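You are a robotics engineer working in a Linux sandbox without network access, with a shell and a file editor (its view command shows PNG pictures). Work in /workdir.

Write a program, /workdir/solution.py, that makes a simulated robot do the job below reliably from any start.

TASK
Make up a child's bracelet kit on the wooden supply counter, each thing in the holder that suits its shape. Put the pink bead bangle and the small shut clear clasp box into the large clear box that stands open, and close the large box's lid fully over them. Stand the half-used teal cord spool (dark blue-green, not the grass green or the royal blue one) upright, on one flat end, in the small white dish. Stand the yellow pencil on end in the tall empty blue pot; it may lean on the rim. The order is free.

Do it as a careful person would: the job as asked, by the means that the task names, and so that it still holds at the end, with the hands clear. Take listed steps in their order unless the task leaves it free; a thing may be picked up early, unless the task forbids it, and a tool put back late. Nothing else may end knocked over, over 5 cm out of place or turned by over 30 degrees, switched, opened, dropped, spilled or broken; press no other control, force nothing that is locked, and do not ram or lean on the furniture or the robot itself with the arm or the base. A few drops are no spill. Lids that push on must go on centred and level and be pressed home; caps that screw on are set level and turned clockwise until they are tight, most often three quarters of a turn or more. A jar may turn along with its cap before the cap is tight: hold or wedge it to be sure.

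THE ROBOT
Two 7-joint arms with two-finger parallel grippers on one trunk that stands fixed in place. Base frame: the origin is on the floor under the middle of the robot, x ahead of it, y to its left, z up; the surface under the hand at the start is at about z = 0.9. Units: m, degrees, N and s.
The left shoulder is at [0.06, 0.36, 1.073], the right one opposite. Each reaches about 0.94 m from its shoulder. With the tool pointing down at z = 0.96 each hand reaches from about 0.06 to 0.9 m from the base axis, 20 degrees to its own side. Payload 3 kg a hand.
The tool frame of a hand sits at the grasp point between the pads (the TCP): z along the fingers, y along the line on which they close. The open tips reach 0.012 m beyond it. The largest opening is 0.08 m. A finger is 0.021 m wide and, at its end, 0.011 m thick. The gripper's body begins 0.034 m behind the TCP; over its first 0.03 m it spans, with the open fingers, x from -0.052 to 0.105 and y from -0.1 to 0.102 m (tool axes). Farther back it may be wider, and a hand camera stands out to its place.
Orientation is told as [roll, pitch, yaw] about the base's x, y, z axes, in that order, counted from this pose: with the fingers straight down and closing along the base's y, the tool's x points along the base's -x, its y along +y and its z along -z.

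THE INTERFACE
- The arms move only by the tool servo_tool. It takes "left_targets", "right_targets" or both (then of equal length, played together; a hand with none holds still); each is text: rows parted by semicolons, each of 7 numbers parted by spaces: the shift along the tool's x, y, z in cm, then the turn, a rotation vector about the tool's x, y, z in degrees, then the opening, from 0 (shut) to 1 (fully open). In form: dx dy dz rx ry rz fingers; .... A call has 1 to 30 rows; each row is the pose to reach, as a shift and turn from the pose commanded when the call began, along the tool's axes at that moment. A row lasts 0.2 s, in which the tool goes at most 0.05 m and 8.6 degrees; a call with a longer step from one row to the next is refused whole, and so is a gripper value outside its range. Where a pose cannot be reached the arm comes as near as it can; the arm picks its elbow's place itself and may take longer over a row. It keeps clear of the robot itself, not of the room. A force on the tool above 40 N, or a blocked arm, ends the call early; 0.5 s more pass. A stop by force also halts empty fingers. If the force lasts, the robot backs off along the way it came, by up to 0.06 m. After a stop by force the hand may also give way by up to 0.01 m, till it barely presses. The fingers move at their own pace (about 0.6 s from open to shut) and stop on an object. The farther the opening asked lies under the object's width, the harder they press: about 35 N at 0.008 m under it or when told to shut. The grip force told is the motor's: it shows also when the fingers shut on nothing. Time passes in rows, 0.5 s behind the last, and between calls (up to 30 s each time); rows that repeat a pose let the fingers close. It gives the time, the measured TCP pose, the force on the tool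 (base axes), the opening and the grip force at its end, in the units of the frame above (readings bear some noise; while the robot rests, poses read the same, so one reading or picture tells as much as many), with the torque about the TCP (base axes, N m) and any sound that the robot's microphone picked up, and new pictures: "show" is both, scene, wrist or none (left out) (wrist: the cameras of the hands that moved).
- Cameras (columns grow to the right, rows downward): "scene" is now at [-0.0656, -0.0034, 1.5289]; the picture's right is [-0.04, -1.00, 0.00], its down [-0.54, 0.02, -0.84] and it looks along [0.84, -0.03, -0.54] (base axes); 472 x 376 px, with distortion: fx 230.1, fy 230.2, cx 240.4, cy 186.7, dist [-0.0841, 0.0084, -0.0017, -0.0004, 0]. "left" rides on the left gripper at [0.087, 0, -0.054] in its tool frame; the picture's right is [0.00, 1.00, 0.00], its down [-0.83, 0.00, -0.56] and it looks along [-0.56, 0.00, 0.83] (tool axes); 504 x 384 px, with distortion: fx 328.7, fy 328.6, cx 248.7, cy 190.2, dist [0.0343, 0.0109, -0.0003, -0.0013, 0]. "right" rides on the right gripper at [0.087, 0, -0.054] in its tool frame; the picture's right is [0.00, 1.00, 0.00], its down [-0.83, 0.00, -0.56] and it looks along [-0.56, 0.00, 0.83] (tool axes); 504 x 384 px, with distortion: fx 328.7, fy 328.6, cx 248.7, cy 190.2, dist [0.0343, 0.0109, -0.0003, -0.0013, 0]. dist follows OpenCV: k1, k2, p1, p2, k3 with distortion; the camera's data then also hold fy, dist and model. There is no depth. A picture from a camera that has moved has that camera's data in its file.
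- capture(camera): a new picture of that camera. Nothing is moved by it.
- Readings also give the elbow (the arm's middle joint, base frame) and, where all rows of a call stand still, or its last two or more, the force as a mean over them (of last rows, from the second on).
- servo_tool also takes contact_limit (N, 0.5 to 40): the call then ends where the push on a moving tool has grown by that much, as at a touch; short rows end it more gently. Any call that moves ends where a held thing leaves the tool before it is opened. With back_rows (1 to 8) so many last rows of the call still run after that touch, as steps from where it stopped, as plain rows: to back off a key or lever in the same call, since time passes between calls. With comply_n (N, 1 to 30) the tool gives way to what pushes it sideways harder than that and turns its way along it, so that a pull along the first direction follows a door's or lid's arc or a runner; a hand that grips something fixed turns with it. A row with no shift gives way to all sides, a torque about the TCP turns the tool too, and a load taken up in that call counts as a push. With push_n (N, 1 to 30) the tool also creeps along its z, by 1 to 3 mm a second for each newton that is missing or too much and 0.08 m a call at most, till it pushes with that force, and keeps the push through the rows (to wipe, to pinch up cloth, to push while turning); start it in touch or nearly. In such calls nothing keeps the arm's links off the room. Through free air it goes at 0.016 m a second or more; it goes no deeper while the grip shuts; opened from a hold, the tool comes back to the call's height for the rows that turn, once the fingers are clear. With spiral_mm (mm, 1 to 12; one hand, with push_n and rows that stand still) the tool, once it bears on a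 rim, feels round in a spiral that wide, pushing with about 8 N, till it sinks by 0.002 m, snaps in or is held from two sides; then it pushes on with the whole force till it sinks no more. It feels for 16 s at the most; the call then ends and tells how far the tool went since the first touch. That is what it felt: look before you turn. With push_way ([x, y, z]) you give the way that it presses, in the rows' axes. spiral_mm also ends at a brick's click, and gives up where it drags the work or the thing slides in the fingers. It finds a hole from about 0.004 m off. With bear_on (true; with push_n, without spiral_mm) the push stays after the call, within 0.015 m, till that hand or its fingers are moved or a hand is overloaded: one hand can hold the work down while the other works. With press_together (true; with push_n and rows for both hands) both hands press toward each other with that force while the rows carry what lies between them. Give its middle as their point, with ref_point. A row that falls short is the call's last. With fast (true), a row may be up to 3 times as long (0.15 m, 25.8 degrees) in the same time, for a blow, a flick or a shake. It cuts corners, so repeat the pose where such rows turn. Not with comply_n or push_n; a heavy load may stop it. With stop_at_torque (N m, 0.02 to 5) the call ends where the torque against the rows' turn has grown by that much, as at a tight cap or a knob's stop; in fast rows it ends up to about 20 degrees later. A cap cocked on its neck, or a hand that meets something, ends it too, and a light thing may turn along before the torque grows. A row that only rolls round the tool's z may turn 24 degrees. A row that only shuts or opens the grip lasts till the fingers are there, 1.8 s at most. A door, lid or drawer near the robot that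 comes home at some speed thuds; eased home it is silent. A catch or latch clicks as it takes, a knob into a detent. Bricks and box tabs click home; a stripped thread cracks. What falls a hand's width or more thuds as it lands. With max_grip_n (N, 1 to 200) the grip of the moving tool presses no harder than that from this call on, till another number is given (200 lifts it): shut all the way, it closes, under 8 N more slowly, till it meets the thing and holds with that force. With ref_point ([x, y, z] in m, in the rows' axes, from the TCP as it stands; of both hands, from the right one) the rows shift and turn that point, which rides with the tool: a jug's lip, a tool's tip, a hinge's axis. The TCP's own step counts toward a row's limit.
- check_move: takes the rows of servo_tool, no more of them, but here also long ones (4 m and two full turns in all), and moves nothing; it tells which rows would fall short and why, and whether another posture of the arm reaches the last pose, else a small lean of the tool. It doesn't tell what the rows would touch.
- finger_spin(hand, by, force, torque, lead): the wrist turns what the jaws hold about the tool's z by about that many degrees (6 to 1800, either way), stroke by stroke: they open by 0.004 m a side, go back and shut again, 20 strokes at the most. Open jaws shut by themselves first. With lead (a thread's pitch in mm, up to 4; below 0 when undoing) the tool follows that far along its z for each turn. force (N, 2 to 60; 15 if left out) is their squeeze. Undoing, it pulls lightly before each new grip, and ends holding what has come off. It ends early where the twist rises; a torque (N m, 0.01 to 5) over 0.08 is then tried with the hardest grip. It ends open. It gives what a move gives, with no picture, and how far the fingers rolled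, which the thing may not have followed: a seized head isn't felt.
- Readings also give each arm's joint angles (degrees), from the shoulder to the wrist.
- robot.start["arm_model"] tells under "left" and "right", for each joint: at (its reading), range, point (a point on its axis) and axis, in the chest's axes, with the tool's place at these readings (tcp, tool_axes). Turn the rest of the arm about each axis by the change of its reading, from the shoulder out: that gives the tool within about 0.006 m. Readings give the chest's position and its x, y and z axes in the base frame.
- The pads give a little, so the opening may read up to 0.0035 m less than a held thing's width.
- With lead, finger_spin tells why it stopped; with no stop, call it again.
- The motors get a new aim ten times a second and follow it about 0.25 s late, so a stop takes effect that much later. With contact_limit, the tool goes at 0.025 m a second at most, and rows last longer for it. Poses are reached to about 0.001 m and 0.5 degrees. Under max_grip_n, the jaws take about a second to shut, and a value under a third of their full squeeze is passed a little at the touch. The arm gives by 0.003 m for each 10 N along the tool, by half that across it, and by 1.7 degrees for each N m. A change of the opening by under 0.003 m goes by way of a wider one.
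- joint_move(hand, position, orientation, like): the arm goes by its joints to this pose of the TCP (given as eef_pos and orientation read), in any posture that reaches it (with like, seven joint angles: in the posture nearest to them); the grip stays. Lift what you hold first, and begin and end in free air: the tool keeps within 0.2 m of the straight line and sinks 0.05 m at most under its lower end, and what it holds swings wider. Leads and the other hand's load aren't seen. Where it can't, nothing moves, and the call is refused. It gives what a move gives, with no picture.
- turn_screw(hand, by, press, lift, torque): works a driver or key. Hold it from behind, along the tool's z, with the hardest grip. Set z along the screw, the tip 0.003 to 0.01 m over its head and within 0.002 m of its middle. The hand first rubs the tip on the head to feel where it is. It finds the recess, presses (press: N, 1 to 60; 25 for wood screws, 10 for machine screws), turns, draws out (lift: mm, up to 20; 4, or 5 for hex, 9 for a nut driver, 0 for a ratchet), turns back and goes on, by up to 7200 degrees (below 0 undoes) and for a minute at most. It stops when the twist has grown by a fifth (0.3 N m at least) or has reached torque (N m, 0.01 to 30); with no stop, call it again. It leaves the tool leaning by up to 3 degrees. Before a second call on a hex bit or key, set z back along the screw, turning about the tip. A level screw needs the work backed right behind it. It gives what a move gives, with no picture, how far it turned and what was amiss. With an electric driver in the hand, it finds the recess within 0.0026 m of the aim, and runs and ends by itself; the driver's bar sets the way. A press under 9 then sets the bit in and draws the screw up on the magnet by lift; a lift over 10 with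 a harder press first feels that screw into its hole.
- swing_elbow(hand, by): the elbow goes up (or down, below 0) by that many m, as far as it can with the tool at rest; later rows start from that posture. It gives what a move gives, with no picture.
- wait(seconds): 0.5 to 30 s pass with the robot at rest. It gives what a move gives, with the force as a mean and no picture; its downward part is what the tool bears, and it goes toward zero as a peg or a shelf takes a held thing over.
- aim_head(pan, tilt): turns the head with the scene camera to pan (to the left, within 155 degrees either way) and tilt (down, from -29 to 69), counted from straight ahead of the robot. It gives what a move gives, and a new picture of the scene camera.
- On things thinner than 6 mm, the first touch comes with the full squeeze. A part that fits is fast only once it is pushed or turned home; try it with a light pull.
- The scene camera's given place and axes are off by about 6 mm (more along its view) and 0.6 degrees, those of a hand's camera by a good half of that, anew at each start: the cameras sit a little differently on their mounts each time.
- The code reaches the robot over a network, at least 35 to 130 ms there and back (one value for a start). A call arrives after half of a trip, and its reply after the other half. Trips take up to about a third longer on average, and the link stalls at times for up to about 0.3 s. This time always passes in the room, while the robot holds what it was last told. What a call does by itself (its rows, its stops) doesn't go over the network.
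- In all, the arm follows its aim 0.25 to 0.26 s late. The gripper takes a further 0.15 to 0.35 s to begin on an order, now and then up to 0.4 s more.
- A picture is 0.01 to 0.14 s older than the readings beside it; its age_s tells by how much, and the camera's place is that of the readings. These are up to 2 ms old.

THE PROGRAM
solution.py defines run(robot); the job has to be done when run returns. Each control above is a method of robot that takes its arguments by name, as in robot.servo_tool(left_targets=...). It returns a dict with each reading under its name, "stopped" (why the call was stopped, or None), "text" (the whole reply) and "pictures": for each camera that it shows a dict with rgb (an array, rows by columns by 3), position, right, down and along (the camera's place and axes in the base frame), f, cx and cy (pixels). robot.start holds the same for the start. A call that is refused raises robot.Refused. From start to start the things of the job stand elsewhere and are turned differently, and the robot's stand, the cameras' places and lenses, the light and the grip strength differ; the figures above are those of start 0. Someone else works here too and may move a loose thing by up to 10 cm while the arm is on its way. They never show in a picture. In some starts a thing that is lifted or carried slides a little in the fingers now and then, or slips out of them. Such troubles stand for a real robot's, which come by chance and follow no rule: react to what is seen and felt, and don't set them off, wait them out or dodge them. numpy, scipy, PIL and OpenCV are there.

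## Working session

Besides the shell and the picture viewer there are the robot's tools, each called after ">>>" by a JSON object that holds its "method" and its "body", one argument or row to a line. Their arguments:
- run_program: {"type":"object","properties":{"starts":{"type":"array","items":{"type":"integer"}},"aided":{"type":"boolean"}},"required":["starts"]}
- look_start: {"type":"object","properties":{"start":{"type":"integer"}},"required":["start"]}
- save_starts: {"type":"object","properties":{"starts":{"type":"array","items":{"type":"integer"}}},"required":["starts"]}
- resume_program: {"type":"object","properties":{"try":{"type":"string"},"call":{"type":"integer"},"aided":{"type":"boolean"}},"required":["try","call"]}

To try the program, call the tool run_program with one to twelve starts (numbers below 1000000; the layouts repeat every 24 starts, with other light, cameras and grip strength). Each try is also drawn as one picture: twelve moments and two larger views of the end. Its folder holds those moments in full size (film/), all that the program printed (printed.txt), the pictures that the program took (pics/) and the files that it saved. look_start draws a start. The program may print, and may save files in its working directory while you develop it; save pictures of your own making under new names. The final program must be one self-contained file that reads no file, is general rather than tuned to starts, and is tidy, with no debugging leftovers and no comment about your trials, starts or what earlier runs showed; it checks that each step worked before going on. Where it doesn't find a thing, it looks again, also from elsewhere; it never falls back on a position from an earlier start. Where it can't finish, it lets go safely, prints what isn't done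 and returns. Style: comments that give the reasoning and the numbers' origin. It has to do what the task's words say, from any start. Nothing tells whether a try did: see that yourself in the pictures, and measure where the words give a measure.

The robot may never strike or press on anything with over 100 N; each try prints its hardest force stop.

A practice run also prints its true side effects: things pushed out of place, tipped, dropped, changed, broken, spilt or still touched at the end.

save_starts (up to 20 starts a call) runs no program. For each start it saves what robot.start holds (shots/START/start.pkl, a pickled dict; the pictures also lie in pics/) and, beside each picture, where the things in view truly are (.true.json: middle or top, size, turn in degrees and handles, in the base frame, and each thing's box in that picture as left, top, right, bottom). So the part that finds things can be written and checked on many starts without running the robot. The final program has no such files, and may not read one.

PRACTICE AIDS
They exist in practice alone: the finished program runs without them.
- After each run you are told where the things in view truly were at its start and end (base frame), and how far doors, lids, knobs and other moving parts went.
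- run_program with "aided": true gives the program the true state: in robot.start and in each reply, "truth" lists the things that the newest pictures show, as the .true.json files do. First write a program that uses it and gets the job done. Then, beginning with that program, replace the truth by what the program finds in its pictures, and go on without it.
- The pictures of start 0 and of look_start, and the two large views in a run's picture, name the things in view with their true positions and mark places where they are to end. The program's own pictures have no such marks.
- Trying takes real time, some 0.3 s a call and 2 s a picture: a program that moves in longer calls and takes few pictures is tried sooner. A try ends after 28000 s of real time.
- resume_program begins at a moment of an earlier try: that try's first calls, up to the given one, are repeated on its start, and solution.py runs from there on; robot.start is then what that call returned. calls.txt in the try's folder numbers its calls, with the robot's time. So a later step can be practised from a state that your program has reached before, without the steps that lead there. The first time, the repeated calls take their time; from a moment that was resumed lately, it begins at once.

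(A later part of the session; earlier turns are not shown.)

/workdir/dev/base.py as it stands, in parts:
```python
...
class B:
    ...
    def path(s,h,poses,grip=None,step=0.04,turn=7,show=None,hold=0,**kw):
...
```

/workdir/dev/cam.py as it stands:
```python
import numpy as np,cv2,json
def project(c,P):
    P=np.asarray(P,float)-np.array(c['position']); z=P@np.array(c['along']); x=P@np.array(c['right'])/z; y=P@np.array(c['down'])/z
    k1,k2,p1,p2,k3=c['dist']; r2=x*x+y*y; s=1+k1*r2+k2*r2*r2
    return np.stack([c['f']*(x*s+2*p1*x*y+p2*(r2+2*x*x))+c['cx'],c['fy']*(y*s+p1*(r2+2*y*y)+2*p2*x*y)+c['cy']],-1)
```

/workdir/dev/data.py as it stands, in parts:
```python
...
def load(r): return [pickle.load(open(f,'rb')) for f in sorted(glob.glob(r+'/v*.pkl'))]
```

```bash
cd /workdir && cat old/src_v1/4_plan.py; grep -n "def on_lid" -A22 old/src_v1/1_head.py; grep -n "def at_spot" -A14 old/src_v1/1_head.py; grep -n "def following" -A14 old/src_v1/1_head.py
```

```text
# ----------------------------------------------------------------- what is in the way

def tube(foot, top, height, base=0.0, centre=(0.0, 0.0), stretch=1.0):
    """Points about 1 cm apart on the wall of a round thing."""
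    shares = np.linspace(0, 1, int(height / 0.014) + 2)
    count = int(2 * np.pi * max(foot, top) * max(stretch, 1) / 0.011) + 4
    return np.vstack([circle(foot + s * (top - foot), base + s * height, count, centre, stretch)
                      for s in shares])


def plate(a, b, c):
    """Points about 1 cm apart on the rectangle with corners a, b (next to a) and c (next to a)."""
    a, b, c = (np.asarray(v, float) for v in (a, b, c))
    u, v = (np.linspace(0, 1, int(np.linalg.norm(e - a) / 0.011) + 2) for e in (b, c))
    return (a + u[:, None, None] * (b - a) + v[None, :, None] * (c - a)).reshape(-1, 3)


def lid_points(angle):
    x = BOX[0] / 2
    # The catch's tab stands out 1 cm from the inner side of the free edge.
    tab = line(on_lid(-0.015, BOX[1], angle, -0.01), on_lid(0.015, BOX[1], angle, -0.01), 4)
    return np.vstack([plate(on_lid(-x, 0, angle, 0.002), on_lid(x, 0, angle, 0.002),
                            on_lid(-x, BOX[1], angle, 0.002)), tab])


def box_walls():
    x, y, z = BOX * [0.5, 0.5, 1]
    ends = [(-x, -y), (x, -y), (x, y), (-x, y)]
    return np.vstack([plate((*a, z), (*b, z), (*a, 0.008)) for a, b in zip(ends, ends[1:] + ends)])


def top_face(half):
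    return plate(half * [-1, -1, 2], half * [1, -1, 2], half * [-1, 1, 2])


# Each thing as points in its own frame.  The lamp's shade hangs 0.195 m before its foot.
BODIES = {
    "box": box_walls(),
    "clasp": top_face(HALF["clasp"]),
    "bangle": circle(RING_R + 0.003, BEAD, 20),
    "spool": tube(SPOOL_R, SPOOL_R, SPOOL_H),
    "dish": tube(0.033, DISH_R, DISH_H),
    "pencil": top_face(HALF["pencil"]),
    "pot": tube(POT_FOOT_R, POT_R, POT_H),
    "jar": np.vstack([tube(0.038, 0.038, 0.102), circle(0.02, 0.102, 10)]),
    "bottle": np.vstack([tube(0.032, 0.032, 0.16, stretch=1.8), tube(0.022, 0.022, 0.11, 0.16, stretch=2.7)]),
    "lamp": np.vstack([tube(0.087, 0.08, 0.022), line((0, 0, 0.02), (0.03, 0, 0.28), 20),
                       line((0.03, 0, 0.28), (-0.14, 0, 0.42), 15), tube(0.075, 0.04, 0.16, 0.3, (-0.195, 0))]),
}

HEIGHTS = TABLE + np.array([0.0, 0.09, 0.125, 0.16, 0.2, 0.24, 0.29, 0.35])


def find_route(arm, start, end, cloud, width, hold=None):
    """The lowest clear way between two poses, as a list of poses, or None.

    Low ways come first, so that a thing which slips has not far to fall.  Besides rising,
    a way may draw back toward the robot, which gives reach and leads round tall things.
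    """
    def gap(pose):
        return arm.clearance(pose, cloud, width, hold)

    # 2.5 cm covers the errors of sight and of following; close by the ends less has to do.
    ends = [(p, gap(p) - 0.003) for p in (start, end)]

    def is_clear(pose):
        need = min(0.025, *(g + 0.15 * np.linalg.norm((pose - p) * [1, 1, 1, .002, .002, .002])
                            for p, g in ends))
        near_start = np.linalg.norm(pose[:3] - start[:3]) < 0.03
        return (near_start or np.isfinite(arm.strain(pose))) and gap(pose) >= need

    def via(pose, height, back=0.0, ease=0.0):
        turned = pose + ease * (start + end - 2 * pose)
        return np.array([max(pose[0] - back, min(pose[0], 0.55)), pose[1], max(pose[2], height), *turned[3:]])

    tried = {}

    def leg_is_clear(a, b):
        key = (a.tobytes(), b.tobytes())
        if key not in tried:
            tried[key] = all(is_clear(p) for p in blend(a, b, 0.025, 12))
        return tried[key]

    ways = itertools.product(HEIGHTS, (0.0, 0.07, 0.15, 0.26), (0.0, 0.4), (False, True), (False, True))
    for height, back, ease, rise_first, sink_last in sorted(ways, key=lambda w: w[0] + 0.4 * w[1] + 0.1 * w[2]):
        way = [start]
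        for pose in ([via(start, height)] * rise_first + [via(p, height, back, ease) for p in (start, end)]
                     + [via(end, height)] * sink_last + [end]):
            if np.abs(pose - way[-1]).max() > 1e-6:
                way.append(pose)
        if all(leg_is_clear(a, b) for a, b in zip(way, way[1:])):
            return way[1:] or [end]
    return None


def cheapest(options, cloud, width):
    """Yields the feasible ones of (cost, arm, poses, extra), the best first.

    The arm's strain and the want of room add to the cost.  As they only ever add, they are
    worked out for an option only when it has come to the front of the queue.
    """
    queue = [(option[0], number, "strain") for number, option in enumerate(options)]
    heapq.heapify(queue)
    while queue:
        cost, number, lacking = heapq.heappop(queue)
        _, arm, poses, extra = options[number]
        if not lacking:
            yield cost, arm, poses, extra
            continue
        worst = 0.0
        for pose in reversed(poses):
            if lacking == "strain":
                worst = max(worst, arm.strain(pose))
            else:
                # Sight is good to some 3 mm from close by.
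                gap = arm.clearance(pose, cloud, width)
                worst = max(worst, 4 * max(0, 1 - gap / 0.025) ** 2 if gap >= 0.004 else np.inf)
            if worst == np.inf:
                break
        else:
            heapq.heappush(queue, (cost + worst, number, "room" if lacking == "strain" else ""))


# -------------------------------------------------------------------- grips and goals

# The thing's width between the pads, the opening to come down with, and the squeeze.
Grip = namedtuple("Grip", "cost point tool hold width opening force")
# Where a thing's middle and axes are to be, and how high over that the hand comes in.
Goal = namedtuple("Goal", "cost point axes lift")


def pitched(yaw, pitch):
    """Tool axes with level pads; a pitch above 0 lowers the camera's side of the hand."""
    return rot(z=yaw) @ rot(y=-pitch) @ DOWN


def tip_height(pitch):
    """How high the grasp point is when a corner of the fingertips is 1 mm over the counter."""
    a = np.radians(abs(pitch))
    return TIP * np.cos(a) + FINGER_HALF * np.sin(a) + 0.001


def grip_on(name, frame, cost, point, yaw, pitch, width, opening, force, lying=np.eye(3)):
    """A grip given in a frame that stands on the counter under the thing's middle."""
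    tool = pitched(yaw, pitch)
    middle = UP * (np.abs(lying[2]) @ HALF[name])
    hold = Hold(name, (middle - point) @ tool, tool.T @ lying)
    return Grip(cost + abs(pitch) / 30, at_spot(frame, point), rot(z=frame[2]) @ tool, hold,
                width, opening, force)


def grips_for(name, spot):
    """All the ways to take hold of a thing that lies at this spot."""
    yaws = range(0, 360, 15)
    if name == "clasp":
        # Across its width; only where that fails across its length, which leaves 6 mm a side.
        # 15 N hold it and do not spring its lid.
        for yaw, pitch, slide in itertools.product((0, 180), (0, 8, -8, 16, -16, 24, -24, -31, -38), (0, 0.012, -0.012)):
            point = np.array([slide, 0, tip_height(pitch)])
            yield grip_on(name, spot, 40 * abs(slide), point, yaw, pitch, CLASP[1], 0.068, 15)
            if not slide:
                yield grip_on(name, spot, 1.0, point, yaw + 90, pitch, CLASP[0], OPENING, 15)
    elif name == "bangle":
        # One finger inside the ring and one outside: so it can be laid close to a wall.
        for yaw, pitch, side in itertools.product(yaws, (0, 10, -10, 22, -22, -34), (1, -1)):
            point = np.array([0, side * RING_R, tip_height(pitch)])
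            yield grip_on(name, (*spot[:2], yaw), 0, point, 0, pitch, BEAD, 0.036, 20)
    elif name == "spool":
        # By its upper flange, so that the fingers stay over the rim of the dish.
        for yaw, pitch in itertools.product(yaws, (0, 12, -12, 22, -22, -32, -42)):
            point = np.array([0, 0, SPOOL_H - 0.002])
            yield grip_on(name, (*spot[:2], yaw), 0, point, 0, pitch, 2 * SPOOL_R, OPENING, 20)
    else:
        # Near the end that will be on top, the fingers slanting toward the other one: the
        # hand then stays over the pot's rim and need not be laid flat.  The frame's x points
        # to the end that will go down.
        for end, back, slant, yaw in itertools.product((0, 180), (0.06, 0.045), (0, 12, 24), (0, 180)):
            point = np.array([-back, 0, tip_height(slant)])
            yield grip_on(name, (*spot[:2], spot[2] + end), (24 - 2 * slant) / 30 + 20 * (0.06 - back) + 1.6 - end / 225,
                          point, yaw, slant if yaw == 0 else -slant, PENCIL_D, 0.036, 25)


def goals_for(hold, spot, free_end):
    """Where the held thing may be set down in its holder, which stands at this spot."""
    turn = rot(z=spot[2])
    if hold.name in ("clasp", "bangle"):
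        # The hand's long body has to run along the hinge, the camera away from the lid, and the
        # fingers' thick roots need 3 cm to the end walls: so both grasp points lie near the
        # middle, a little to the front.  A thing may land slightly tipped; it then settles.
        for flip, skew, tip in itertools.product((90, -90), (0, 7, -7, 14, -14, 21, -21), (0, 4, -4, 8, -8, 12, -12)):
            lying = rot(x=tip) @ rot(z=flip + skew)
            tool = lying @ hold.axes.T
            if tool[1, 0] > -0.7 or (hold.name == "bangle" and (tool @ hold.point)[0] * free_end < 0):
                continue
            x = -0.008 * free_end if hold.name == "clasp" else 0.033 * free_end
            depth = HALF[hold.name][0] if hold.name in ROUND else np.abs(lying[1]) @ HALF[hold.name]
            for spare, fall, more in ((0.010, 0.0, 0.0), (0.006, 0.0, 0.3), (0.006, 0.01, 1.5), (0.014, 0.01, 1.5)):
                z = BOX_FLOOR + fall + np.abs(lying[2]) @ HALF[hold.name]
                yield Goal(abs(skew) / 14 + abs(tip) / 10 + more, at_spot(spot, [x, depth + spare - BOX_INNER, z]),
                           turn @ lying, 0.055 - fall)
    elif hold.name == "spool":
        point = at_spot(spot, [0, 0, DISH_FLOOR + SPOOL_H / 2])
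        for yaw in range(0, 360, 12):
            yield Goal(0, point, rot(z=yaw), 0.075)
    else:
        # Leaning 11 degrees toward the nearest piece of the rim and 7 mm short of it: let go,
        # it only nods onto the rim, and stands too steep for its foot to slide away.
        for toward, spin in itertools.product(range(0, 360, 45), range(0, 360, 20)):
            standing = rot(z=toward) @ rot(y=11) @ rot(z=spin) @ rot(y=90)
            foot = at_spot((*spot[:2], toward), [0.026, 0, 0.004])
            slant = np.degrees(np.arccos(-(standing @ hold.axes.T)[2, 2]))
            if slant < 85:
                yield Goal(slant / 60, foot - standing[:, 0] * PENCIL_L / 2, standing, POT_H + 0.02)

127:def on_lid(x, radius, angle, above=0.0):
128-    """A point of the large lid, that far from the hinge, in the box's frame."""
129-    c, s = np.cos(np.radians(angle)), np.sin(np.radians(angle))
130-    return np.array([x, BOX[1] / 2 - radius * c + above * s, BOX[2] + radius * s + above * c])
131-
100:def at_spot(spot, points):
101-    """Points of a thing's own frame (origin on the counter) in the base frame."""
102-    return np.asarray(points, float) @ rot(z=spot[2]).T + [spot[0], spot[1], TABLE]
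103-
104-
105-def seen_from(spot, xy):
106-    """A place on the counter in the frame of a thing."""
107-    return rot(z=-spot[2])[:2, :2] @ (np.asarray(xy[:2]) - spot[:2])
108-
109-
110-def following(pose, old, new):
111-    """A pose that was made for a thing at one spot, moved along with it to another."""
112-    turn = rot(z=wrap(new[2] - old[2]))
113-    point = turn @ (pose[:3] - [old[0], old[1], 0]) + [new[0], new[1], 0]
114-    return pose_of(point, turn @ axes(pose), pose[3])
110:def following(pose, old, new):
111-    """A pose that was made for a thing at one spot, moved along with it to another."""
112-    turn = rot(z=wrap(new[2] - old[2]))
113-    point = turn @ (pose[:3] - [old[0], old[1], 0]) + [new[0], new[1], 0]
114-    return pose_of(point, turn @ axes(pose), pose[3])
115-
116-
117-def circle(radius, z, count, centre=(0.0, 0.0), stretch=1.0):
118-    a = np.linspace(0, 2 * np.pi, count, endpoint=False)
119-    return np.column_stack([centre[0] + radius * np.cos(a),
120-                            centre[1] + stretch * radius * np.sin(a), np.full(count, z)])
121-
122-
123-def line(a, b, count):
124-    return np.linspace(np.asarray(a, float), np.asarray(b, float), count)
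```

```bash
cd /workdir && cat old/src_v1/5_job.py
```

```text
# ------------------------------------------------------------------------------ the job

Plan = namedtuple("Plan", "arm grip start pose aside give")
NAMES = {"clasp": "the clasp box is not in the large box", "bangle": "the bangle is not in the large box",
         "lid": "the large box is not shut", "spool": "the spool does not stand in the dish",
         "pencil": "the pencil does not stand in the pot"}


class Job:
    def __init__(self, robot):
        self.robot = robot
        self.arms = [Arm(robot, "right"), Arm(robot, "left")]
        self.sight = Sight(robot)
        self.at = self.sight.at

    # ---- the room

    def cloud(self, without=(), give=0.0):
        """Points on all that is known to stand on the counter, the lid opened further by give."""
        parts = [np.array([[0.0, 0.0, 0.0]])]
        held = [arm.hold.name for arm in self.arms if arm.hold]
        for name, spot in self.at.items():
            if name in without or name in held:
                continue
            if name == "pencil" and self.is_done("pencil"):
                parts.append(at_spot(self.at["pot"], tube(POT_R, POT_R + 0.03, 0.065, POT_H)))
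            else:
                parts.append(at_spot(spot, BODIES[name]))
        if "box" in self.at and "lid" not in without:
            parts.append(at_spot(self.at["box"], lid_points(self.sight.lid + give)))
        return np.vstack(parts)

    def is_done(self, step):
        """Whether the step holds, by what was last seen."""
        if step == "lid":
            return "box" in self.at and self.sight.lid < 3
        if step not in self.at or HOLDER[step] not in self.at:
            return False
        x, y = seen_from(self.at[HOLDER[step]], self.at[step])
        if HOLDER[step] == "box":
            return abs(x) < 0.056 and abs(y) < 0.036
        return np.hypot(x, y) < (0.016 if step == "spool" else POT_R)

    def free_end(self):
        """The end of the large box (+1 or -1 along its x) that is left for the bangle."""
        for name, sign in (("clasp", -1), ("bangle", 1)):
            if self.is_done(name):
                return sign if seen_from(self.at["box"], self.at[name])[0] > 0 else -sign
        shoulder = min((arm.shoulder for arm in self.arms), key=lambda s: abs(s[1] - self.at["box"][1]))
        return 1 if seen_from(self.at["box"], shoulder)[0] > 0 else -1

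    # ---- moving about

    def travel(self, arm, pose, opening=None):
        """Goes to a pose by a clear way; tells whether it arrived."""
        width = max(arm.width, opening or 0)
        way = find_route(arm, arm.aim, pose, self.cloud(), width, arm.hold)
        return bool(way) and arm.move(way, opening, step=0.025 if arm.hold else 0.035)

    def park(self, arm):
        return np.linalg.norm(arm.aim[:3] - arm.home[:3]) < 0.02 or self.travel(arm, arm.home)

    def withdraw(self, arm, way):
        """Goes back the way it came, out of a tight place, until there is a clear way on."""
        for pose in reversed(way):
            if find_route(arm, arm.aim, arm.home, self.cloud(), arm.width):
                return
            log('withdraw', pose)
            arm.move([pose])

    def use(self, arm):
        for other in self.arms:
            if other is not arm and not other.hold:
                self.park(other)

    def look(self, arm, *names):
        return self.sight.look(arm, names)

    def survey(self, names):
        views = []
        for arm in self.arms:
            if arm.hold:
                continue
            self.use(arm)
            side = np.sign(arm.shoulder[1])
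            for x, y in ((0.42, 0.40), (0.55, 0.40), (0.58, 0.14), (0.42, 0.14)) if side < 0 else ((0.42, 0.30), (0.56, 0.24), (0.46, 0.04)):
                if self.travel(arm, np.array([x, side * y, TABLE + 0.35, 0, 0, 0]), OPENING):
                    views.append(self.sight.take(arm))
        return self.sight.find(views, names)

    # ---- planning

    def places(self, arm, hold, goals, width, cloud, count):
        """The best (cost, arm, [pose above, pose of release], goal) for a held thing."""
        options = []
        for goal in goals:
            tool = goal.axes @ hold.axes.T
            for pose in arm.poses(goal.point - tool @ hold.point, tool):
                options.append((goal.cost, arm, [shifted(pose, goal.lift * UP), pose], goal))
        return list(itertools.islice(cheapest(options, cloud, width + 0.006), count))

    def goals(self, hold):
        return list(goals_for(hold, self.at[HOLDER[hold.name]], self.free_end()))

    def stops(self, name):
        """Places to put a thing down on the way: on bare wood, in easy reach, well off all else."""
        others, stops = self.cloud([name])[:, :2], []
        holder = self.at[HOLDER[name]]
        for x, y in itertools.product(np.arange(0.5, 0.76, 0.04), np.arange(-0.44, 0.33, 0.04)):
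            room = np.hypot(*(others - [x, y]).T).min()
            if room > HALF[name][0] + 0.035 and self.sight.is_bare(x, y, HALF[name][0] + 0.03):
                stops.append((20 * max(0, 0.13 - room) + 4 * np.hypot(x - holder[0], y - holder[1]), x, y))
        # Best turned as it is to lie in its holder.
        return [Goal(cost + abs(wrap(turn, 180)) / 60, np.array([x, y, TABLE + HALF[name][2]]),
                     rot(z=holder[2] + 90 + turn), 0.05)
                for cost, x, y in sorted(stops)[:8] for turn in range(0, 360, 30)]

    def plan(self, name, aside=False, give=0.0):
        """The best hand and grip to bring a thing to its holder, or to a stop on the way."""
        cloud, kinds = self.cloud([name]), {}
        there_cloud = self.cloud([name] + ["dish"] * (name == "spool" and not aside), give)
        stops = self.stops(name) if aside else None
        for grip in grips_for(name, self.at[name]):
            for arm in self.arms:
                kind = (arm.side, *np.round(grip.hold.point, 4), *np.round(grip.hold.axes, 2).ravel())
                for pose, (run_up, more) in itertools.product(arm.poses(grip.point, grip.tool), ((0.08, 0), (0.045, 1))):
                    kinds.setdefault(kind, []).append((grip.cost + more, arm, [backed(pose, run_up), pose], grip))
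        pairs = []
        for options in kinds.values():
            arm, grip = options[0][1], options[0][3]
            takes = list(itertools.islice(cheapest(options, cloud, grip.opening), 4))
            puts = takes and self.places(arm, grip.hold, stops or self.goals(grip.hold), grip.width, there_cloud, 4)
            for (cost, _, take, grip), (more, _, put, _) in itertools.product(takes, puts):
                turning = abs(take[1][3] - put[1][3]) / 150 + abs(take[1][3] - arm.aim[3]) / 500
                pairs.append((cost + more + turning, arm, grip, take, put))
        for cost, arm, grip, take, put in sorted(pairs, key=lambda p: p[0])[:25]:
            lifted = shifted(take[1], 0.035 * UP)
            there = find_route(arm, arm.aim, take[0], self.cloud(), grip.opening)
            carry = there and find_route(arm, lifted, put[0], self.cloud([name], give), grip.width, grip.hold)
            if carry:
                self.use(arm)
                if arm.reaches(there + [take[1], lifted] + carry + [put[1]]):
                    log('plan', name, aside, give, arm.side, round(cost, 1), take[1], put[1], 'h %.2f' % max(p[2] for p in carry), 'gap', [int(1000*min(arm.clearance(p, cloud, w) for p in ps)) for ps, w in ((take, grip.opening), (put, grip.width+0.006))], 'spare', [int(1000*min(arm.skeleton(p)[4] for p in ps)) for ps in (take, put)])
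                    return Plan(arm, grip, *take, aside, give)
                log('check_move refuses', take[1], put[1], arm.why)
        return None

    def choose(self, name):
        return self.plan(name) or (HOLDER[name] == "box" and self.plan(name, give=12.0)) or self.plan(name, aside=True)

    # ---- picking up and setting down

    def pick(self, name, plan):
        """Grips a thing and lifts it; tells whether it is held."""
        arm, grip, pose = plan.arm, plan.grip, plan.pose
        planned = self.at[name].copy()
        if not self.travel(arm, plan.start, grip.opening):
            return False
        # Someone may move the thing while the arm is on its way: it is looked at from 8 cm
        # and again with the fingertips just over it.  If it has gone far, the plan is void.
        for distance in (0.03, None):
            if not self.look(arm, name):
                return False
            now = self.at[name]
            if np.hypot(*(now - planned)[:2]) > 0.015 or abs(wrap(now[2] - planned[2])) > 12:
                return False
            pose = following(plan.pose, planned, now)
            if distance and not arm.move([backed(pose, distance)], step=0.02):
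                return False
        arm.move([backed(pose, 0.022)], rest=0)
        if name == "spool":
            blocked = arm.feel(pose)
        else:
            # Flat things need the tips right down on the counter, which is felt for.
            met = arm.feel(backed(pose, -0.006))
            blocked = met and arm.aim[2] > pose[2] + 0.003
            if not blocked:
                pose[2] = arm.aim[2] + 0.001 if met else arm.aim[2]
                arm.move([pose], rest=0)
        if not blocked:
            arm.set_fingers(0.0, max_grip_n=grip.force)
            log('grip', name, arm.width, arm.measured(), pose)
            # The pads give by up to 3.5 mm.
            if -0.0045 < arm.width - grip.width < 0.0045:
                arm.hold = grip.hold
                arm.move([shifted(pose, 0.035 * UP)], step=0.015)
                if self.still_holds(arm, grip.width):
                    return True
            arm.set_fingers(grip.opening)
        arm.move([shifted(pose, plan.start[:3] - plan.pose[:3])], step=0.02)
        self.look(arm, name)
        return False

    def still_holds(self, arm, width):
        if arm.hold and arm.width < width - 0.005:
            print(f"The {arm.hold.name} slipped out of the fingers.")
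            log('SLIP', arm.measured(), arm.reading['stopped'], arm.reading['text'].split('chest axes')[1][60:], [l for l in arm.reading['text'].split(chr(10)) if 'sound' in l or 'hear' in l])
            name, arm.hold = arm.hold.name, None
            self.robot.wait(seconds=2)
            self.look(arm, name)
            self.at.pop(name, None)
        return bool(arm.hold)

    def put(self, name, plan):
        """Brings the held thing to its place and lets go; tells whether it got there."""
        arm, width, holder = plan.arm, plan.grip.width, HOLDER[name]
        for attempt in range(6):
            aside = plan.aside or attempt >= 4
            cloud = self.cloud(give=plan.give)
            options = self.places(arm, arm.hold, self.stops(name) if aside else self.goals(arm.hold), width,
                                  self.cloud(["dish"] * (name == "spool" and not aside), plan.give), 8)
            for _, _, (above, pose), goal in sorted(options, key=lambda o: o[0] + abs(o[2][1][3] - arm.aim[3]) / 150):
                way = find_route(arm, arm.aim, above, cloud, width, arm.hold)
                if way and arm.reaches(way + [pose]):
                    break
            else:
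                continue
            arrived = arm.move(way, step=0.025)
            log('carried', name, arrived, arm.width, arm.reading['stopped'])
            if not self.still_holds(arm, width):
                return False
            if not arrived:
                continue
            if not aside:
                planned = self.at[holder].copy()
                if not self.look(arm, holder):
                    continue
                now = self.at[holder]
                if np.hypot(*(now - planned)[:2]) > 0.012 or abs(wrap(now[2] - planned[2])) > 6:
                    continue
                above, pose = following(above, planned, now), following(pose, planned, now)
            arm.move([above, shifted(pose, 0.045 * UP)], step=0.02, rest=0)
            met = arm.feel(shifted(pose, -0.004 * UP))
            if not self.still_holds(arm, width):
                return False
            log('down', name, met, arm.aim, pose)
            if arm.aim[2] > pose[2] + 0.014:
                arm.move([above], step=0.02)
                continue
            arm.move([shifted(arm.aim, 0.001 * UP)], rest=0)
            pose = arm.aim
            arm.set_fingers(min(arm.width + (0.008 if name != 'pencil' else 0.03), OPENING))
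            arm.hold = None
            if name == "pencil" and not aside:
                arm.move([backed(pose, 0.06)], step=0.015)
            else:
                arm.move([shifted(pose, 0.022 * UP)], step=0.01, rest=0)
                if name == "clasp" and not aside:
                    self.push_clasp(arm, pose)
                arm.move([shifted(above, 0.0 * UP)], step=0.02)
            self.look(arm, name)
            self.withdraw(arm, way)
            return True
        return False

    def push_clasp(self, arm, pose):
        """Slides the clasp box along to the end of the large box, to make room for the bangle."""
        box = self.at["box"]
        way = -self.free_end() * rot(z=box[2])[:, 0]
        middle = shifted(pose, -seen_from(box, pose)[0] * rot(z=box[2])[:, 0])
        middle[2] = TABLE + BOX_FLOOR + tip_height(np.hypot(*pose[4:])) + 0.002
        behind = shifted(middle, -0.035 * way)
        arm.move([shifted(behind, 0.02 * UP)], 0.0, rest=2)
        if not arm.feel(behind):
            arm.feel(shifted(middle, 0.013 * way), 4.0)
        arm.move([shifted(arm.aim, -0.005 * way)], rest=0)

    def bring(self, name):
        staged = 0
        for attempt in range(8):
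            missing = [n for n in (name, HOLDER[name]) if n not in self.at]
            if missing and not self.survey(missing):
                continue
            if self.is_done(name):
                return True
            plan = self.choose(name)
            staged += bool(plan and plan.aside)
            if not plan or staged > 3:
                return False
            if self.pick(name, plan):
                self.put(name, plan)
        return self.is_done(name)

    # ---- the lid

    def plan_lid(self):
        """The hand, its way there and its poses along the lid's arc."""
        box, lid = self.at["box"], self.sight.lid
        angles = [lid, *np.linspace(lid, 10, int(lid / 12) + 2)]
        cloud, options = self.cloud(["lid"]), []
        for arm, x, radius, lean in itertools.product(self.arms, (0, 0.035, -0.035), (0.092, 0.1), (0, 12, 24, 34, 44)):
            tips = [at_spot(box, on_lid(x, radius, a, 0.016)) for a in angles]
            tips[0] = tips[0] + 0.018 * rot(z=box[2])[:, 1]
            for yaw in range(0, 360, 20):
                tool = rot(z=arm.heading(box)) @ rot(y=-lean) @ rot(z=yaw) @ DOWN
                for first in arm.poses(tips[0] - TIP * tool[:, 2], tool):
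                    poses = [shifted(first, tip - tips[0]) for tip in tips]
                    cost = lean / 20 + 10 * abs(x) + 70 * radius + abs(first[3] - arm.aim[3]) / 200
                    options.append((cost, arm, [shifted(first, 0.035 * UP), first, poses[len(poses) // 2], poses[-1]], poses))
        lids = [at_spot(box, lid_points(a)) for a in angles]
        for _, arm, (above, *_), poses in cheapest(options, cloud, 0.0):
            # Only the fingers may touch the lid as it turns.
            if all(arm.clearance(p, points, 0.0, fingers=False) > 0.012 for p, points in zip(poses, lids)):
                way = find_route(arm, arm.aim, above, self.cloud(), OPENING)
                if way:
                    self.use(arm)
                    if arm.reaches(way + poses):
                        log('lid', arm.side, poses[0], 'spare %.3f' % min(arm.skeleton(p)[4] for p in [above] + poses))
                        return arm, way, poses
        return None

    def shut_lid(self):
        """Tips the lid over with the shut fingers, follows it down and presses it home."""
        plan = self.plan_lid()
        if not plan:
            return False
        arm, way, poses = plan
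        arm.move(way, 0.0)
        self.look(arm, "box")
        arm.move([poses[0]], step=0.02)
        arm.move(poses[1:], step=0.02, rest=0)
        arm.feel(shifted(poses[-1], -0.04 * UP), 6.0)
        log('pressed', arm.aim)
        arm.move([backed(arm.aim, 0.1)], OPENING)
        self.look(arm, "box")
        return self.is_done("lid")

    def work(self):
        self.survey(list(BODIES))
        for step in ("clasp", "bangle", "lid", "spool", "pencil"):
            ok = self.shut_lid() if step == "lid" else self.bring(step)
            log('STEP', step, ok)
            if not ok: print('FAILED', step)
        for arm in self.arms:
            self.park(arm)


def run(robot):
    Job(robot).work()
```

```bash
cd /workdir && cat dev/vis.py dev/t8.py dev/t12.py dev/data.py dev/build.sh old/aided_sight.py dev/offplan.py dev/base.py; ls runs; cat dev/show.py dev/grid.py
```

```text
import sys,time; sys.path.insert(0,'/workdir/dev')
from data import *
import os
exec(''.join(open('/workdir/src/'+f).read() for f in sorted(os.listdir('/workdir/src')) if f[0] in '1234'))
np.set_printoptions(precision=3,suppress=True,linewidth=200)
def hidden(v):
    pose=v['pose']; A=axes(pose); w=v['width']/2; H=[]
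    for s in (1,-1):
        H.append(pose[:3]+corners([[-.0105,s*(w-.002),-.012],[.007,s*(w+.015),TIP]])@A.T)
        H.append(pose[:3]+np.vstack([corners([[-.0105,s*(w+.008),-.012],[.007,s*(w+.017),.0]]),corners([[-.012,s*(w+.012),-.04],[.009,s*(w+.03),-.034]])])@A.T)
    if v['hold'] and v['hold'][0] in('clasp','spool'):
        n,p,a=v['hold']
        pts=corners([-HALF[n]-.002,HALF[n]+.002]) if n=='clasp' else np.vstack([circle(SPOOL_R+.002,z,12) for z in(-.025,.025)])
        H.append(pose[:3]+(p+pts@a.T)@A.T)
    return H
try: CAL=pickle.load(open('/workdir/dev/cal.pkl','rb'))
except: CAL={}
_load=load
def load(r):
    L=_load(r)
    for side in('left','right'):
        if (r,side) not in CAL:
            o=[]
            for v in [v for v in L[:7] if v['side']==side]:
                f=Frame(v['pose'][:3],axes(v['pose'])); g=fit([View(v['pic'])],FINGERTIPS,f,[.013]*3+[0]*3); o.append((f.origin-g.frame.origin)@f.axes)
            CAL[r,side]=np.median(o,0); pickle.dump(CAL,open('/workdir/dev/cal.pkl','wb'))
    for i,v in enumerate(L): v['cal']=CAL[r,v['side']]; v['id']=r.split('/')[-1]+':%d'%i
    return L
def view(v): return View(v['pic'],hidden(v),axes(v['pose'])@v['cal'])
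def truth(v,n):
    t=v['T'][TN[n]]; return np.array([*t['centre'][:2],t['yaw']])
def draw(V,shape,frame,im=None,col=None):
    if im is None:
        im=np.ascontiguousarray(V.camera['rgb'][...,::-1]).copy(); im[~V.open]//=2
    for k,p in enumerate(moved(shape,*frame)):
        c,r,a=V.pixels(p.points); a=V.sample(p,0,1)[1]>0
        for x,y in zip(c[a],r[a]): cv2.circle(im,(int(x+.5),int(y+.5)),1,col or [(0,0,255),(0,160,0),(255,0,0),(0,0,0),(255,0,255),(0,200,200)][k%6],-1)
    return im
def parts(Vs,shape,frame,slack=0):
    out=[]
    for p in moved(shape,*frame):
        val,seen=sum(V.sample(p,slack,np.linalg.norm(V.eye-frame.origin)) for V in Vs)
        out.append(val.sum()/seen.sum() if seen.sum()>2 else np.nan)
    return np.array(out)
from vis import *
OFF={0:(0,0),1:(.05,0),2:(0,-.05),3:(.05,0),4:(0,0),5:(.05,.05),6:(.1,0),7:(0,0),8:(.05,0),9:(.1,0),10:(.05,0),11:(.1,0),12:(0,0),13:(.05,0),14:(.05,0),15:(.05,-.05),16:(.1,0),17:(0,.05),18:(.05,.05),19:(.05,-.05),20:(0,.05),21:(.05,0),22:(0,0),23:(.05,-.05)}
names=sys.argv[2].split(',') if len(sys.argv)>2 else list(SHAPES)
for r in eval('RUNS'+sys.argv[1]):
    L=load(r); s=int(r.split('start')[-1])%24; Vs=[view(v) for v in L[:7]]; v=L[6]; off=np.array(OFF[s])
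    H=View(pickle.load(open(f'/workdir/shots/{s}/start.pkl','rb'))['pictures']['scene'])
    o=r[-11:]
    for n in names:
        t=time.time(); W=Vs if n in TN else Vs+[H]
        F=search(W,SHAPES[n],(.38,-.85),(1.08,.48),YAWS.get(n,[0]))
        T=truth(v,n) if n in TN else np.array([*(off+dict(jar=(.8,.21),bottle=(.82,-.34),lamp=(.89,-.71))[n]),10*(n=='bottle')])
        d=[np.hypot(*(spot_of(f.frame)-T)[:2]) for f in F]
        false=max([f.score for f,e in zip(F,d) if e>.03]+[0])
        dy=wrap(spot_of(F[0].frame)[2]-T[2],360 if n=='pencil' else 180) if n in YAWS else 0
        o+=' |%s%s %.0f%s %.2f/%.2f'%('!!' if d[0]>.015 or abs(dy)>15 else '',n[:3],1000*d[0],'°%.0f'%dy if n in YAWS else '',F[0].score,false)
        if len(sys.argv)>2: o+=' %s %s t%.1f'%(parts(W,SHAPES[n],F[0].frame,.002).round(2),(1000*(spot_of(F[0].frame)-T)[:2]).round(),time.time()-t)
    print(o,flush=True)
from vis import *
rng=np.random.default_rng(1); R={}
for r in eval('RUNS'+sys.argv[1]):
    for v in load(r):
        if v['tag']=='survey': continue
        n=v['tag'][0]; t=v['T'][TN[n]]
        if t['tilt']>5 or TN[n] not in v['now']: continue
        V=view(v); T=truth(v,n); h=round(t['foot_top_z'][0]-.9,3); yaw=12*(n in YAWS)
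        k=n+(' in' if h>.001 else '')+(' held' if v['hold'] else '')+(' lid%d'%(v['T']['card box lid']['now']>50) if n=='box' and not v['hold'] else '')
        t0=time.time(); F=fit([V],SHAPES[n],frame_at(T+rng.uniform(-1,1,3)*[.009,.009,yaw/2],h),[.02,.02,0,0,0,yaw]); t0=time.time()-t0
        e=spot_of(F.frame)-T; neg=[]
        for _ in range(2):
            a=rng.uniform(0,6.3); d=rng.uniform(.035,.09); G=fit([V],SHAPES[n],frame_at(T+[d*np.cos(a),d*np.sin(a),rng.uniform(-1,1)*yaw],h),[.02,.02,0,0,0,yaw])
            if np.hypot(*(spot_of(G.frame)-T)[:2])>.008: neg.append(G.score*(G.share>.3))
        R.setdefault(k,[]).append((1000*np.hypot(*e[:2]),abs(wrap(e[2]))*(n in YAWS),F.score,F.share,max(neg+[0]),t0,v['id']))
pickle.dump(R,open(sys.argv[2],'wb'))
import pickle,glob,numpy as np,cv2,sys
sys.path.insert(0,'/workdir/dev')
from cam import project
from grid import grid
TN={'box':'card box','clasp':'clasp box','bangle':'bead bangle','spool':'half-used cord spool','dish':'sorting dish','pencil':'pencil','pot':'spare tool pot'}
RUNS=[r for r in sorted(glob.glob('/workdir/runs/01[0-2]_*')) if len(glob.glob(r+'/v*.pkl'))>12]
def load(r): return [pickle.load(open(f,'rb')) for f in sorted(glob.glob(r+'/v*.pkl'))]
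cd /workdir
if [ "$1" = aided ]; then cat src/1_head.py dev/aided_sight.py src/3_arm.py src/4_plan.py src/5_job.py > solution.py; fi
python3 -c "import ast;ast.parse(open('solution.py').read())"

import pickle, time
np.set_printoptions(precision=3, suppress=True, linewidth=200)
def log(*a): print(*a,file=open('log.txt','a'))
TN={'box':'card box','clasp':'clasp box','bangle':'bead bangle','spool':'half-used cord spool','dish':'sorting dish','pencil':'pencil','pot':'spare tool pot'}
class Sight:
    def __init__(s,robot):
        s.robot=robot; s.at={}; s.lid=100; s.T={}; s.n=0; s.upd(robot.start)
    def upd(s,o):
        for t in o['truth']:
            old=s.T.get(t['name'])
            if old and t['name']!='lobster clasp' and t['name']!='cord spool' and 'size' in t and np.linalg.norm(np.subtract(old['centre'],t['centre']))>0.004: log('     ~',t['name'],old['centre'],t['centre'],t['yaw'],t['tilt'])
            s.T[t['name']]=t
        lob=[t['tilt'] for t in o['truth'] if t['name']=='lobster clasp']
        if lob and max(lob)>25 and not getattr(s,'lob',0): s.lob=1; log('     LOBSTER',lob)
    def take(s,arm):
        o=s.robot.capture(camera=arm.side); s.upd(o)
        if arm.hold and TN[arm.hold.name] in [t['name'] for t in o['truth']]:
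            t=s.T[TN[arm.hold.name]]; m=arm.measured(); c=np.array(t['centre'])+[0,0,0.0035*(arm.hold.name=='clasp')]
            log('     HELD',arm.hold.name,np.round(1000*((c-m[:3])@axes(m)-arm.hold.point)),'tilt',t['tilt'],'dz %.3f'%(t['foot_top_z'][1]-t['foot_top_z'][0]),'want %.3f'%(2*np.abs((axes(m)@arm.hold.axes)[2])@HALF[arm.hold.name]))
        pickle.dump(dict(pic=o['pictures'][arm.side],pose=arm.measured(),width=arm.width,hold=arm.hold and tuple(arm.hold),side=arm.side,T=dict(s.T),now=[t['name'] for t in o['truth']],tag=getattr(s,'tag','survey')),open('v%02d.pkl'%s.n,'wb')); s.n+=1
    def set(s,n):
        if n in TN:
            t=s.T[TN[n]]; old=s.at.get(n)
            s.at[n]=np.array([*t['centre'][:2],t['yaw'] if n in('box','clasp','pencil') else 0])
            if old is not None and np.hypot(*(old-s.at[n])[:2])>0.004: log('  moved',n,old,s.at[n],t['tilt'],t['foot_top_z'])
            if n=='box': s.lid=s.T['card box lid']['now']
    def look(s,arm,names):
        s.tag=names; s.take(arm); s.tag='survey'
        for n in names: s.set(n)
        return True
    def find(s,views,names):
        for n in names: s.set(n)
        b=np.array(s.T['spray bottle']['centre'][:2] if 'spray bottle' in s.T else np.add(s.T['spray bottle trigger']['centre'][:2],[0.006,-0.036]) if 'spray bottle trigger' in s.T else np.add(s.T['bead jar lid']['centre'][:2],[0.02,-0.55])); s.off=b-[0.82,-0.34]
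        s.at['bottle']=np.array([*b,10]); s.at['jar']=np.array([*(s.off+[0.8,0.21]),0]); s.at['lamp']=np.array([*(s.off+[0.87,-0.71]),0])
        return True
    def is_bare(s,x,y,r):
        x,y=x-s.off[0],y-s.off[1]
        return x>0.41+r and -0.47+r<y<0.36-r
import sys,pickle,json,time,numpy as np
sys.path.insert(0,'/workdir'); import solution as S
np.set_printoptions(precision=2,suppress=True,linewidth=200)
TN={'box':'card box','clasp':'clasp box','bangle':'bead bangle','spool':'half-used cord spool','dish':'sorting dish','pencil':'pencil','pot':'spare tool pot'}
OFF={0:(0,0),1:(.05,0),2:(0,-.05),3:(.05,0),4:(0,0),5:(.05,.05),6:(.05,0),7:(0,0),8:(.05,0),9:(.1,0),10:(.05,0),11:(.1,0),12:(0,0),13:(.05,0),14:(.05,0),15:(.1,0),16:(.1,0),17:(0,.05),18:(.05,.05),19:(.05,-.05),20:(0,.05),21:(.05,0),22:(0,0),23:(.05,-.05)}
class R: pass
S.Arm.reaches=lambda s,p:True
S.Job.use=lambda s,a:None
S.log=lambda *a:print('   ',*a)
def job(s):
    r=R(); r.start=pickle.load(open(f'/workdir/shots/{s}/start.pkl','rb')); th={}
    for c in ['scene','left','right']:
        for t in json.load(open(f'/workdir/shots/{s}/pics/000_{c}.true.json'))['things']: th[t['name']]=t
    r.start['truth']=list(th.values())
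    j=S.Job(r); off=np.array(OFF[s])
    for n,t in TN.items(): j.at[n]=np.array([*th[t]['centre'][:2],th[t]['yaw'] if n in('box','clasp','pencil') else 0])
    j.at['bottle']=np.array([*(off+[.82,-.34]),10]); j.at['jar']=np.array([*(off+[0.8,0.21]),0]); j.at['lamp']=np.array([*(off+[0.87,-0.71]),0])
    j.sight.off=off; j.sight.lid=100
    j.sight.is_bare=lambda x,y,r: x-off[0]>0.41+r and -0.47+r<y-off[1]<0.36-r
    for a in j.arms: a.aim=np.array([0.42,np.copysign(.3,a.shoulder[1]),1.25,0,0,0])
    return j
if __name__=='__main__':
  for s in map(int,sys.argv[1:]):
    j=job(s); print(s)
    for n in ('clasp','bangle','spool','pencil'):
        t=time.time(); p=j.choose(n)
        if not p: print('    NO PLAN',n)
        if time.time()-t>4: print('     t=%.1f'%(time.time()-t))
        h=j.at[S.HOLDER[n]]
        j.at[n]=np.array([*S.at_spot(h,[{'clasp':.047,'bangle':-.03}.get(n,0),0,0])[:2],h[2]+90])
        if n=='bangle': j.sight.lid=0
import numpy as np, pickle
from scipy.spatial.transform import Rotation as Rot
R0=np.diag([-1.,1,-1])
def ori(rpy): return Rot.from_euler('xyz',rpy,degrees=True).as_matrix()@R0
def rpy(R): return Rot.from_matrix(R@R0).as_euler('xyz',degrees=True)
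def Rz(a): return Rot.from_euler('z',a,degrees=True).as_matrix()
def Ry(a): return Rot.from_euler('y',a,degrees=True).as_matrix()
def tool(yaw,lean=0): return Rz(yaw)@Ry(-lean)@R0   # lean>0: fingers point forward (away from camera side)
class B:
    def __init__(s,robot):
        s.r=robot; s.last=robot.start; s.grip={h:min(1,s.last[h+'_grip_width']/0.08) for h in('left','right')}; s.truth={}
        s.take(robot.start)
    def take(s,o):
        if 'left_eef_pos' in o: s.last=o
        tr=o.get('truth')
        if tr:
            for t in (tr['things'] if isinstance(tr,dict) else tr): s.truth[t['name']]=t
        return o
    def pose(s,h): return np.array(s.last[h+'_eef_pos']),ori(s.last[h+'_orientation'])
    def path(s,h,poses,grip=None,step=0.04,turn=7,show=None,hold=0,**kw):
        if grip is not None: s.grip[h]=grip
        p,R=s.pose(h); pts=[]
        for q,Q in poses:
            q=np.array(q,float); Q=R if Q is None else Q
            rv=Rot.from_matrix(R.T@Q).as_rotvec()
            n=max(1,int(np.ceil(max(np.linalg.norm(q-p)/step,np.degrees(np.linalg.norm(rv))/turn))))
            for i in range(1,n+1): pts.append((p+(q-p)*i/n,R@Rot.from_rotvec(rv*i/n).as_matrix()))
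            p,R=q,Q
        pts+= [pts[-1]]*hold
        while pts:
            ch,pts=pts[:20],pts[20:]
            p,R=s.pose(h)
            rows=';'.join(' '.join('%.3f'%v for v in [*(100*R.T@(q-p)),*Rot.from_matrix(R.T@Q).as_rotvec(degrees=True),s.grip[h]]) for q,Q in ch)
            k=dict(kw); k[h+'_targets']=rows
            if show and not pts: k['show']=show
            o=s.take(s.r.servo_tool(**k))
            if o['stopped']: print('STOP',o['stopped'][:70]); break
        return o
    def go(s,h,p,R=None,**kw): return s.path(h,[(p,R)],**kw)
002_start1
004_start0
005_start0
006_start0
007_start9
008_start9
009_start9
010_start0
010_start3
011_start25
011_start26
011_start28
011_start29
011_start30
011_start31
011_start32
011_start33
012_start25
012_start30
012_start33
012_start34
012_start35
012_start36
012_start37
012_start38
012_start39
012_start40
013_start36
import sys; sys.path.insert(0,'/workdir/dev')
from data import *
r=sys.argv[1]; V=load(r); idx=eval(sys.argv[2]) if len(sys.argv)>2 else range(len(V))
ims=[]
for i in idx:
    if i>=len(V): break
    im=np.ascontiguousarray(V[i]['pic']['rgb'][...,::-1]); cv2.putText(im,'%d %s'%(i,V[i]['tag']),(3,14),0,0.5,(0,0,255),1); ims.append(im)
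cv2.imwrite('/workdir/dev/g.png',grid(ims,int(sys.argv[3]) if len(sys.argv)>3 else 4,1))
import sys,cv2,numpy as np
def grid(ims,cols,scale=1):
    h=max(i.shape[0] for i in ims); w=max(i.shape[1] for i in ims)
    ims=[cv2.copyMakeBorder(i,0,h-i.shape[0],0,w-i.shape[1],0) for i in ims]
    while len(ims)%cols: ims.append(np.zeros_like(ims[0]))
    g=np.vstack([np.hstack(ims[i:i+cols]) for i in range(0,len(ims),cols)])
    return cv2.resize(g,None,fx=scale,fy=scale,interpolation=cv2.INTER_CUBIC if scale>1 else cv2.INTER_AREA)
if __name__=='__main__':
    out,cols,scale=sys.argv[1],int(sys.argv[2]),float(sys.argv[3])
    ims=[]
    for f in sys.argv[4:]:
        i=cv2.imread(f); cv2.putText(i,f.split('/')[-1][:-4],(3,12),0,0.4,(0,0,255),1); ims.append(i)
    cv2.imwrite(out,grid(ims,cols,scale))
```

View /workdir/start0/pics/000_scene.png

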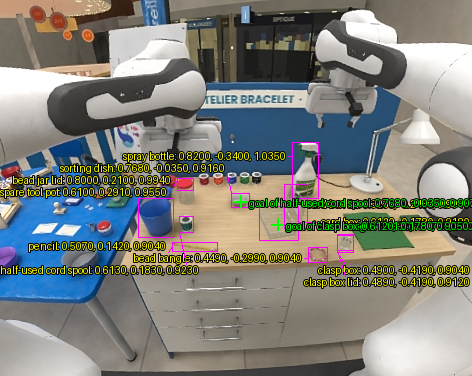

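```bash
cd /workdir && python3 dev/show.py runs/012_start37 "range(0,20)" 4 && python3 - <<'E'
import sys; sys.path.insert(0,'/workdir/dev')
from data import *
L=load('/workdir/runs/012_start37')
for k,t in L[6]['T'].items(): print(k,{a:b for a,b in t.items() if a in('centre','size','yaw','tilt','now')})
import json
for c in ['scene']:
    for t in json.load(open(f'/workdir/shots/13/pics/000_{c}.true.json'))['things']: print(t['name'],t.get('centre'),t.get('size'))
E
```

```text
bead bangle {'centre': [0.51, -0.146, 0.904], 'size': [0.066, 0.066, 0.008], 'yaw': 75.0, 'tilt': 0}
card box {'centre': [0.738, -0.177, 0.918], 'size': [0.15, 0.111, 0.036], 'yaw': -84.0, 'tilt': 0}
clasp box {'centre': [0.571, -0.33, 0.904], 'size': [0.068, 0.045, 0.009], 'yaw': -46.0, 'tilt': 0}
card box lid {'centre': [0.806, -0.17, 0.991], 'now': 100.1}
half-used cord spool {'centre': [0.669, 0.102, 0.923], 'size': [0.049, 0.049, 0.046], 'yaw': 169.0, 'tilt': 0}
sorting dish {'centre': [0.528, 0.136, 0.916], 'size': [0.084, 0.082, 0.033], 'yaw': -151.0, 'tilt': 0}
pencil {'centre': [0.523, 0.298, 0.904], 'size': [0.172, 0.008, 0.008], 'yaw': -101.0, 'tilt': 0}
spare tool pot {'centre': [0.698, 0.252, 0.955], 'size': [0.12, 0.117, 0.109], 'yaw': -68.0, 'tilt': 0}
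spray bottle trigger {'centre': [0.864, -0.304, 1.125], 'now': -0.0}
bead jar lid {'centre': [0.85, 0.21, 0.994], 'size': [0.074, 0.072, 0.014], 'yaw': -90.0, 'tilt': 0}
clasp box lid {'centre': [0.57, -0.33, 0.912], 'now': -0.0}
lobster clasp {'centre': [0.587, -0.347, 0.903], 'size': [0.014, 0.007, 0.003], 'yaw': 126.0, 'tilt': 0}
bead jar {'centre': [0.85, 0.21, 0.949], 'size': [0.074, 0.074, 0.098], 'yaw': -90.0, 'tilt': 0}
microfibre cloth {'centre': [0.607, -0.582, 0.903]}
spray bottle {'centre': [0.87, -0.34, 1.035], 'size': [0.111, 0.058, 0.27], 'yaw': -80.0, 'tilt': 0}
bead bangle [0.51, -0.146, 0.904] [0.066, 0.066, 0.008]
card box [0.738, -0.177, 0.918] [0.15, 0.111, 0.036]
clasp box [0.571, -0.33, 0.904] [0.068, 0.045, 0.009]
card box lid [0.806, -0.17, 0.991] None
half-used cord spool [0.669, 0.102, 0.923] [0.049, 0.049, 0.046]
sorting dish [0.528, 0.136, 0.916] [0.084, 0.082, 0.033]
pencil [0.523, 0.298, 0.904] [0.172, 0.008, 0.008]
spare tool pot [0.698, 0.252, 0.955] [0.12, 0.117, 0.109]
spray bottle trigger [0.864, -0.304, 1.125] None
bead jar lid [0.85, 0.21, 0.994] [0.074, 0.072, 0.014]
clasp box lid [0.57, -0.33, 0.912] None
lobster clasp [0.596, -0.339, 0.903] [0.014, 0.007, 0.003]
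lobster clasp [0.587, -0.347, 0.903] [0.014, 0.007, 0.003]
lobster clasp [0.58, -0.355, 0.903] [0.014, 0.007, 0.003]
bead jar [0.85, 0.21, 0.949] [0.074, 0.074, 0.098]
spray bottle [0.87, -0.34, 1.035] [0.111, 0.058, 0.27]
```

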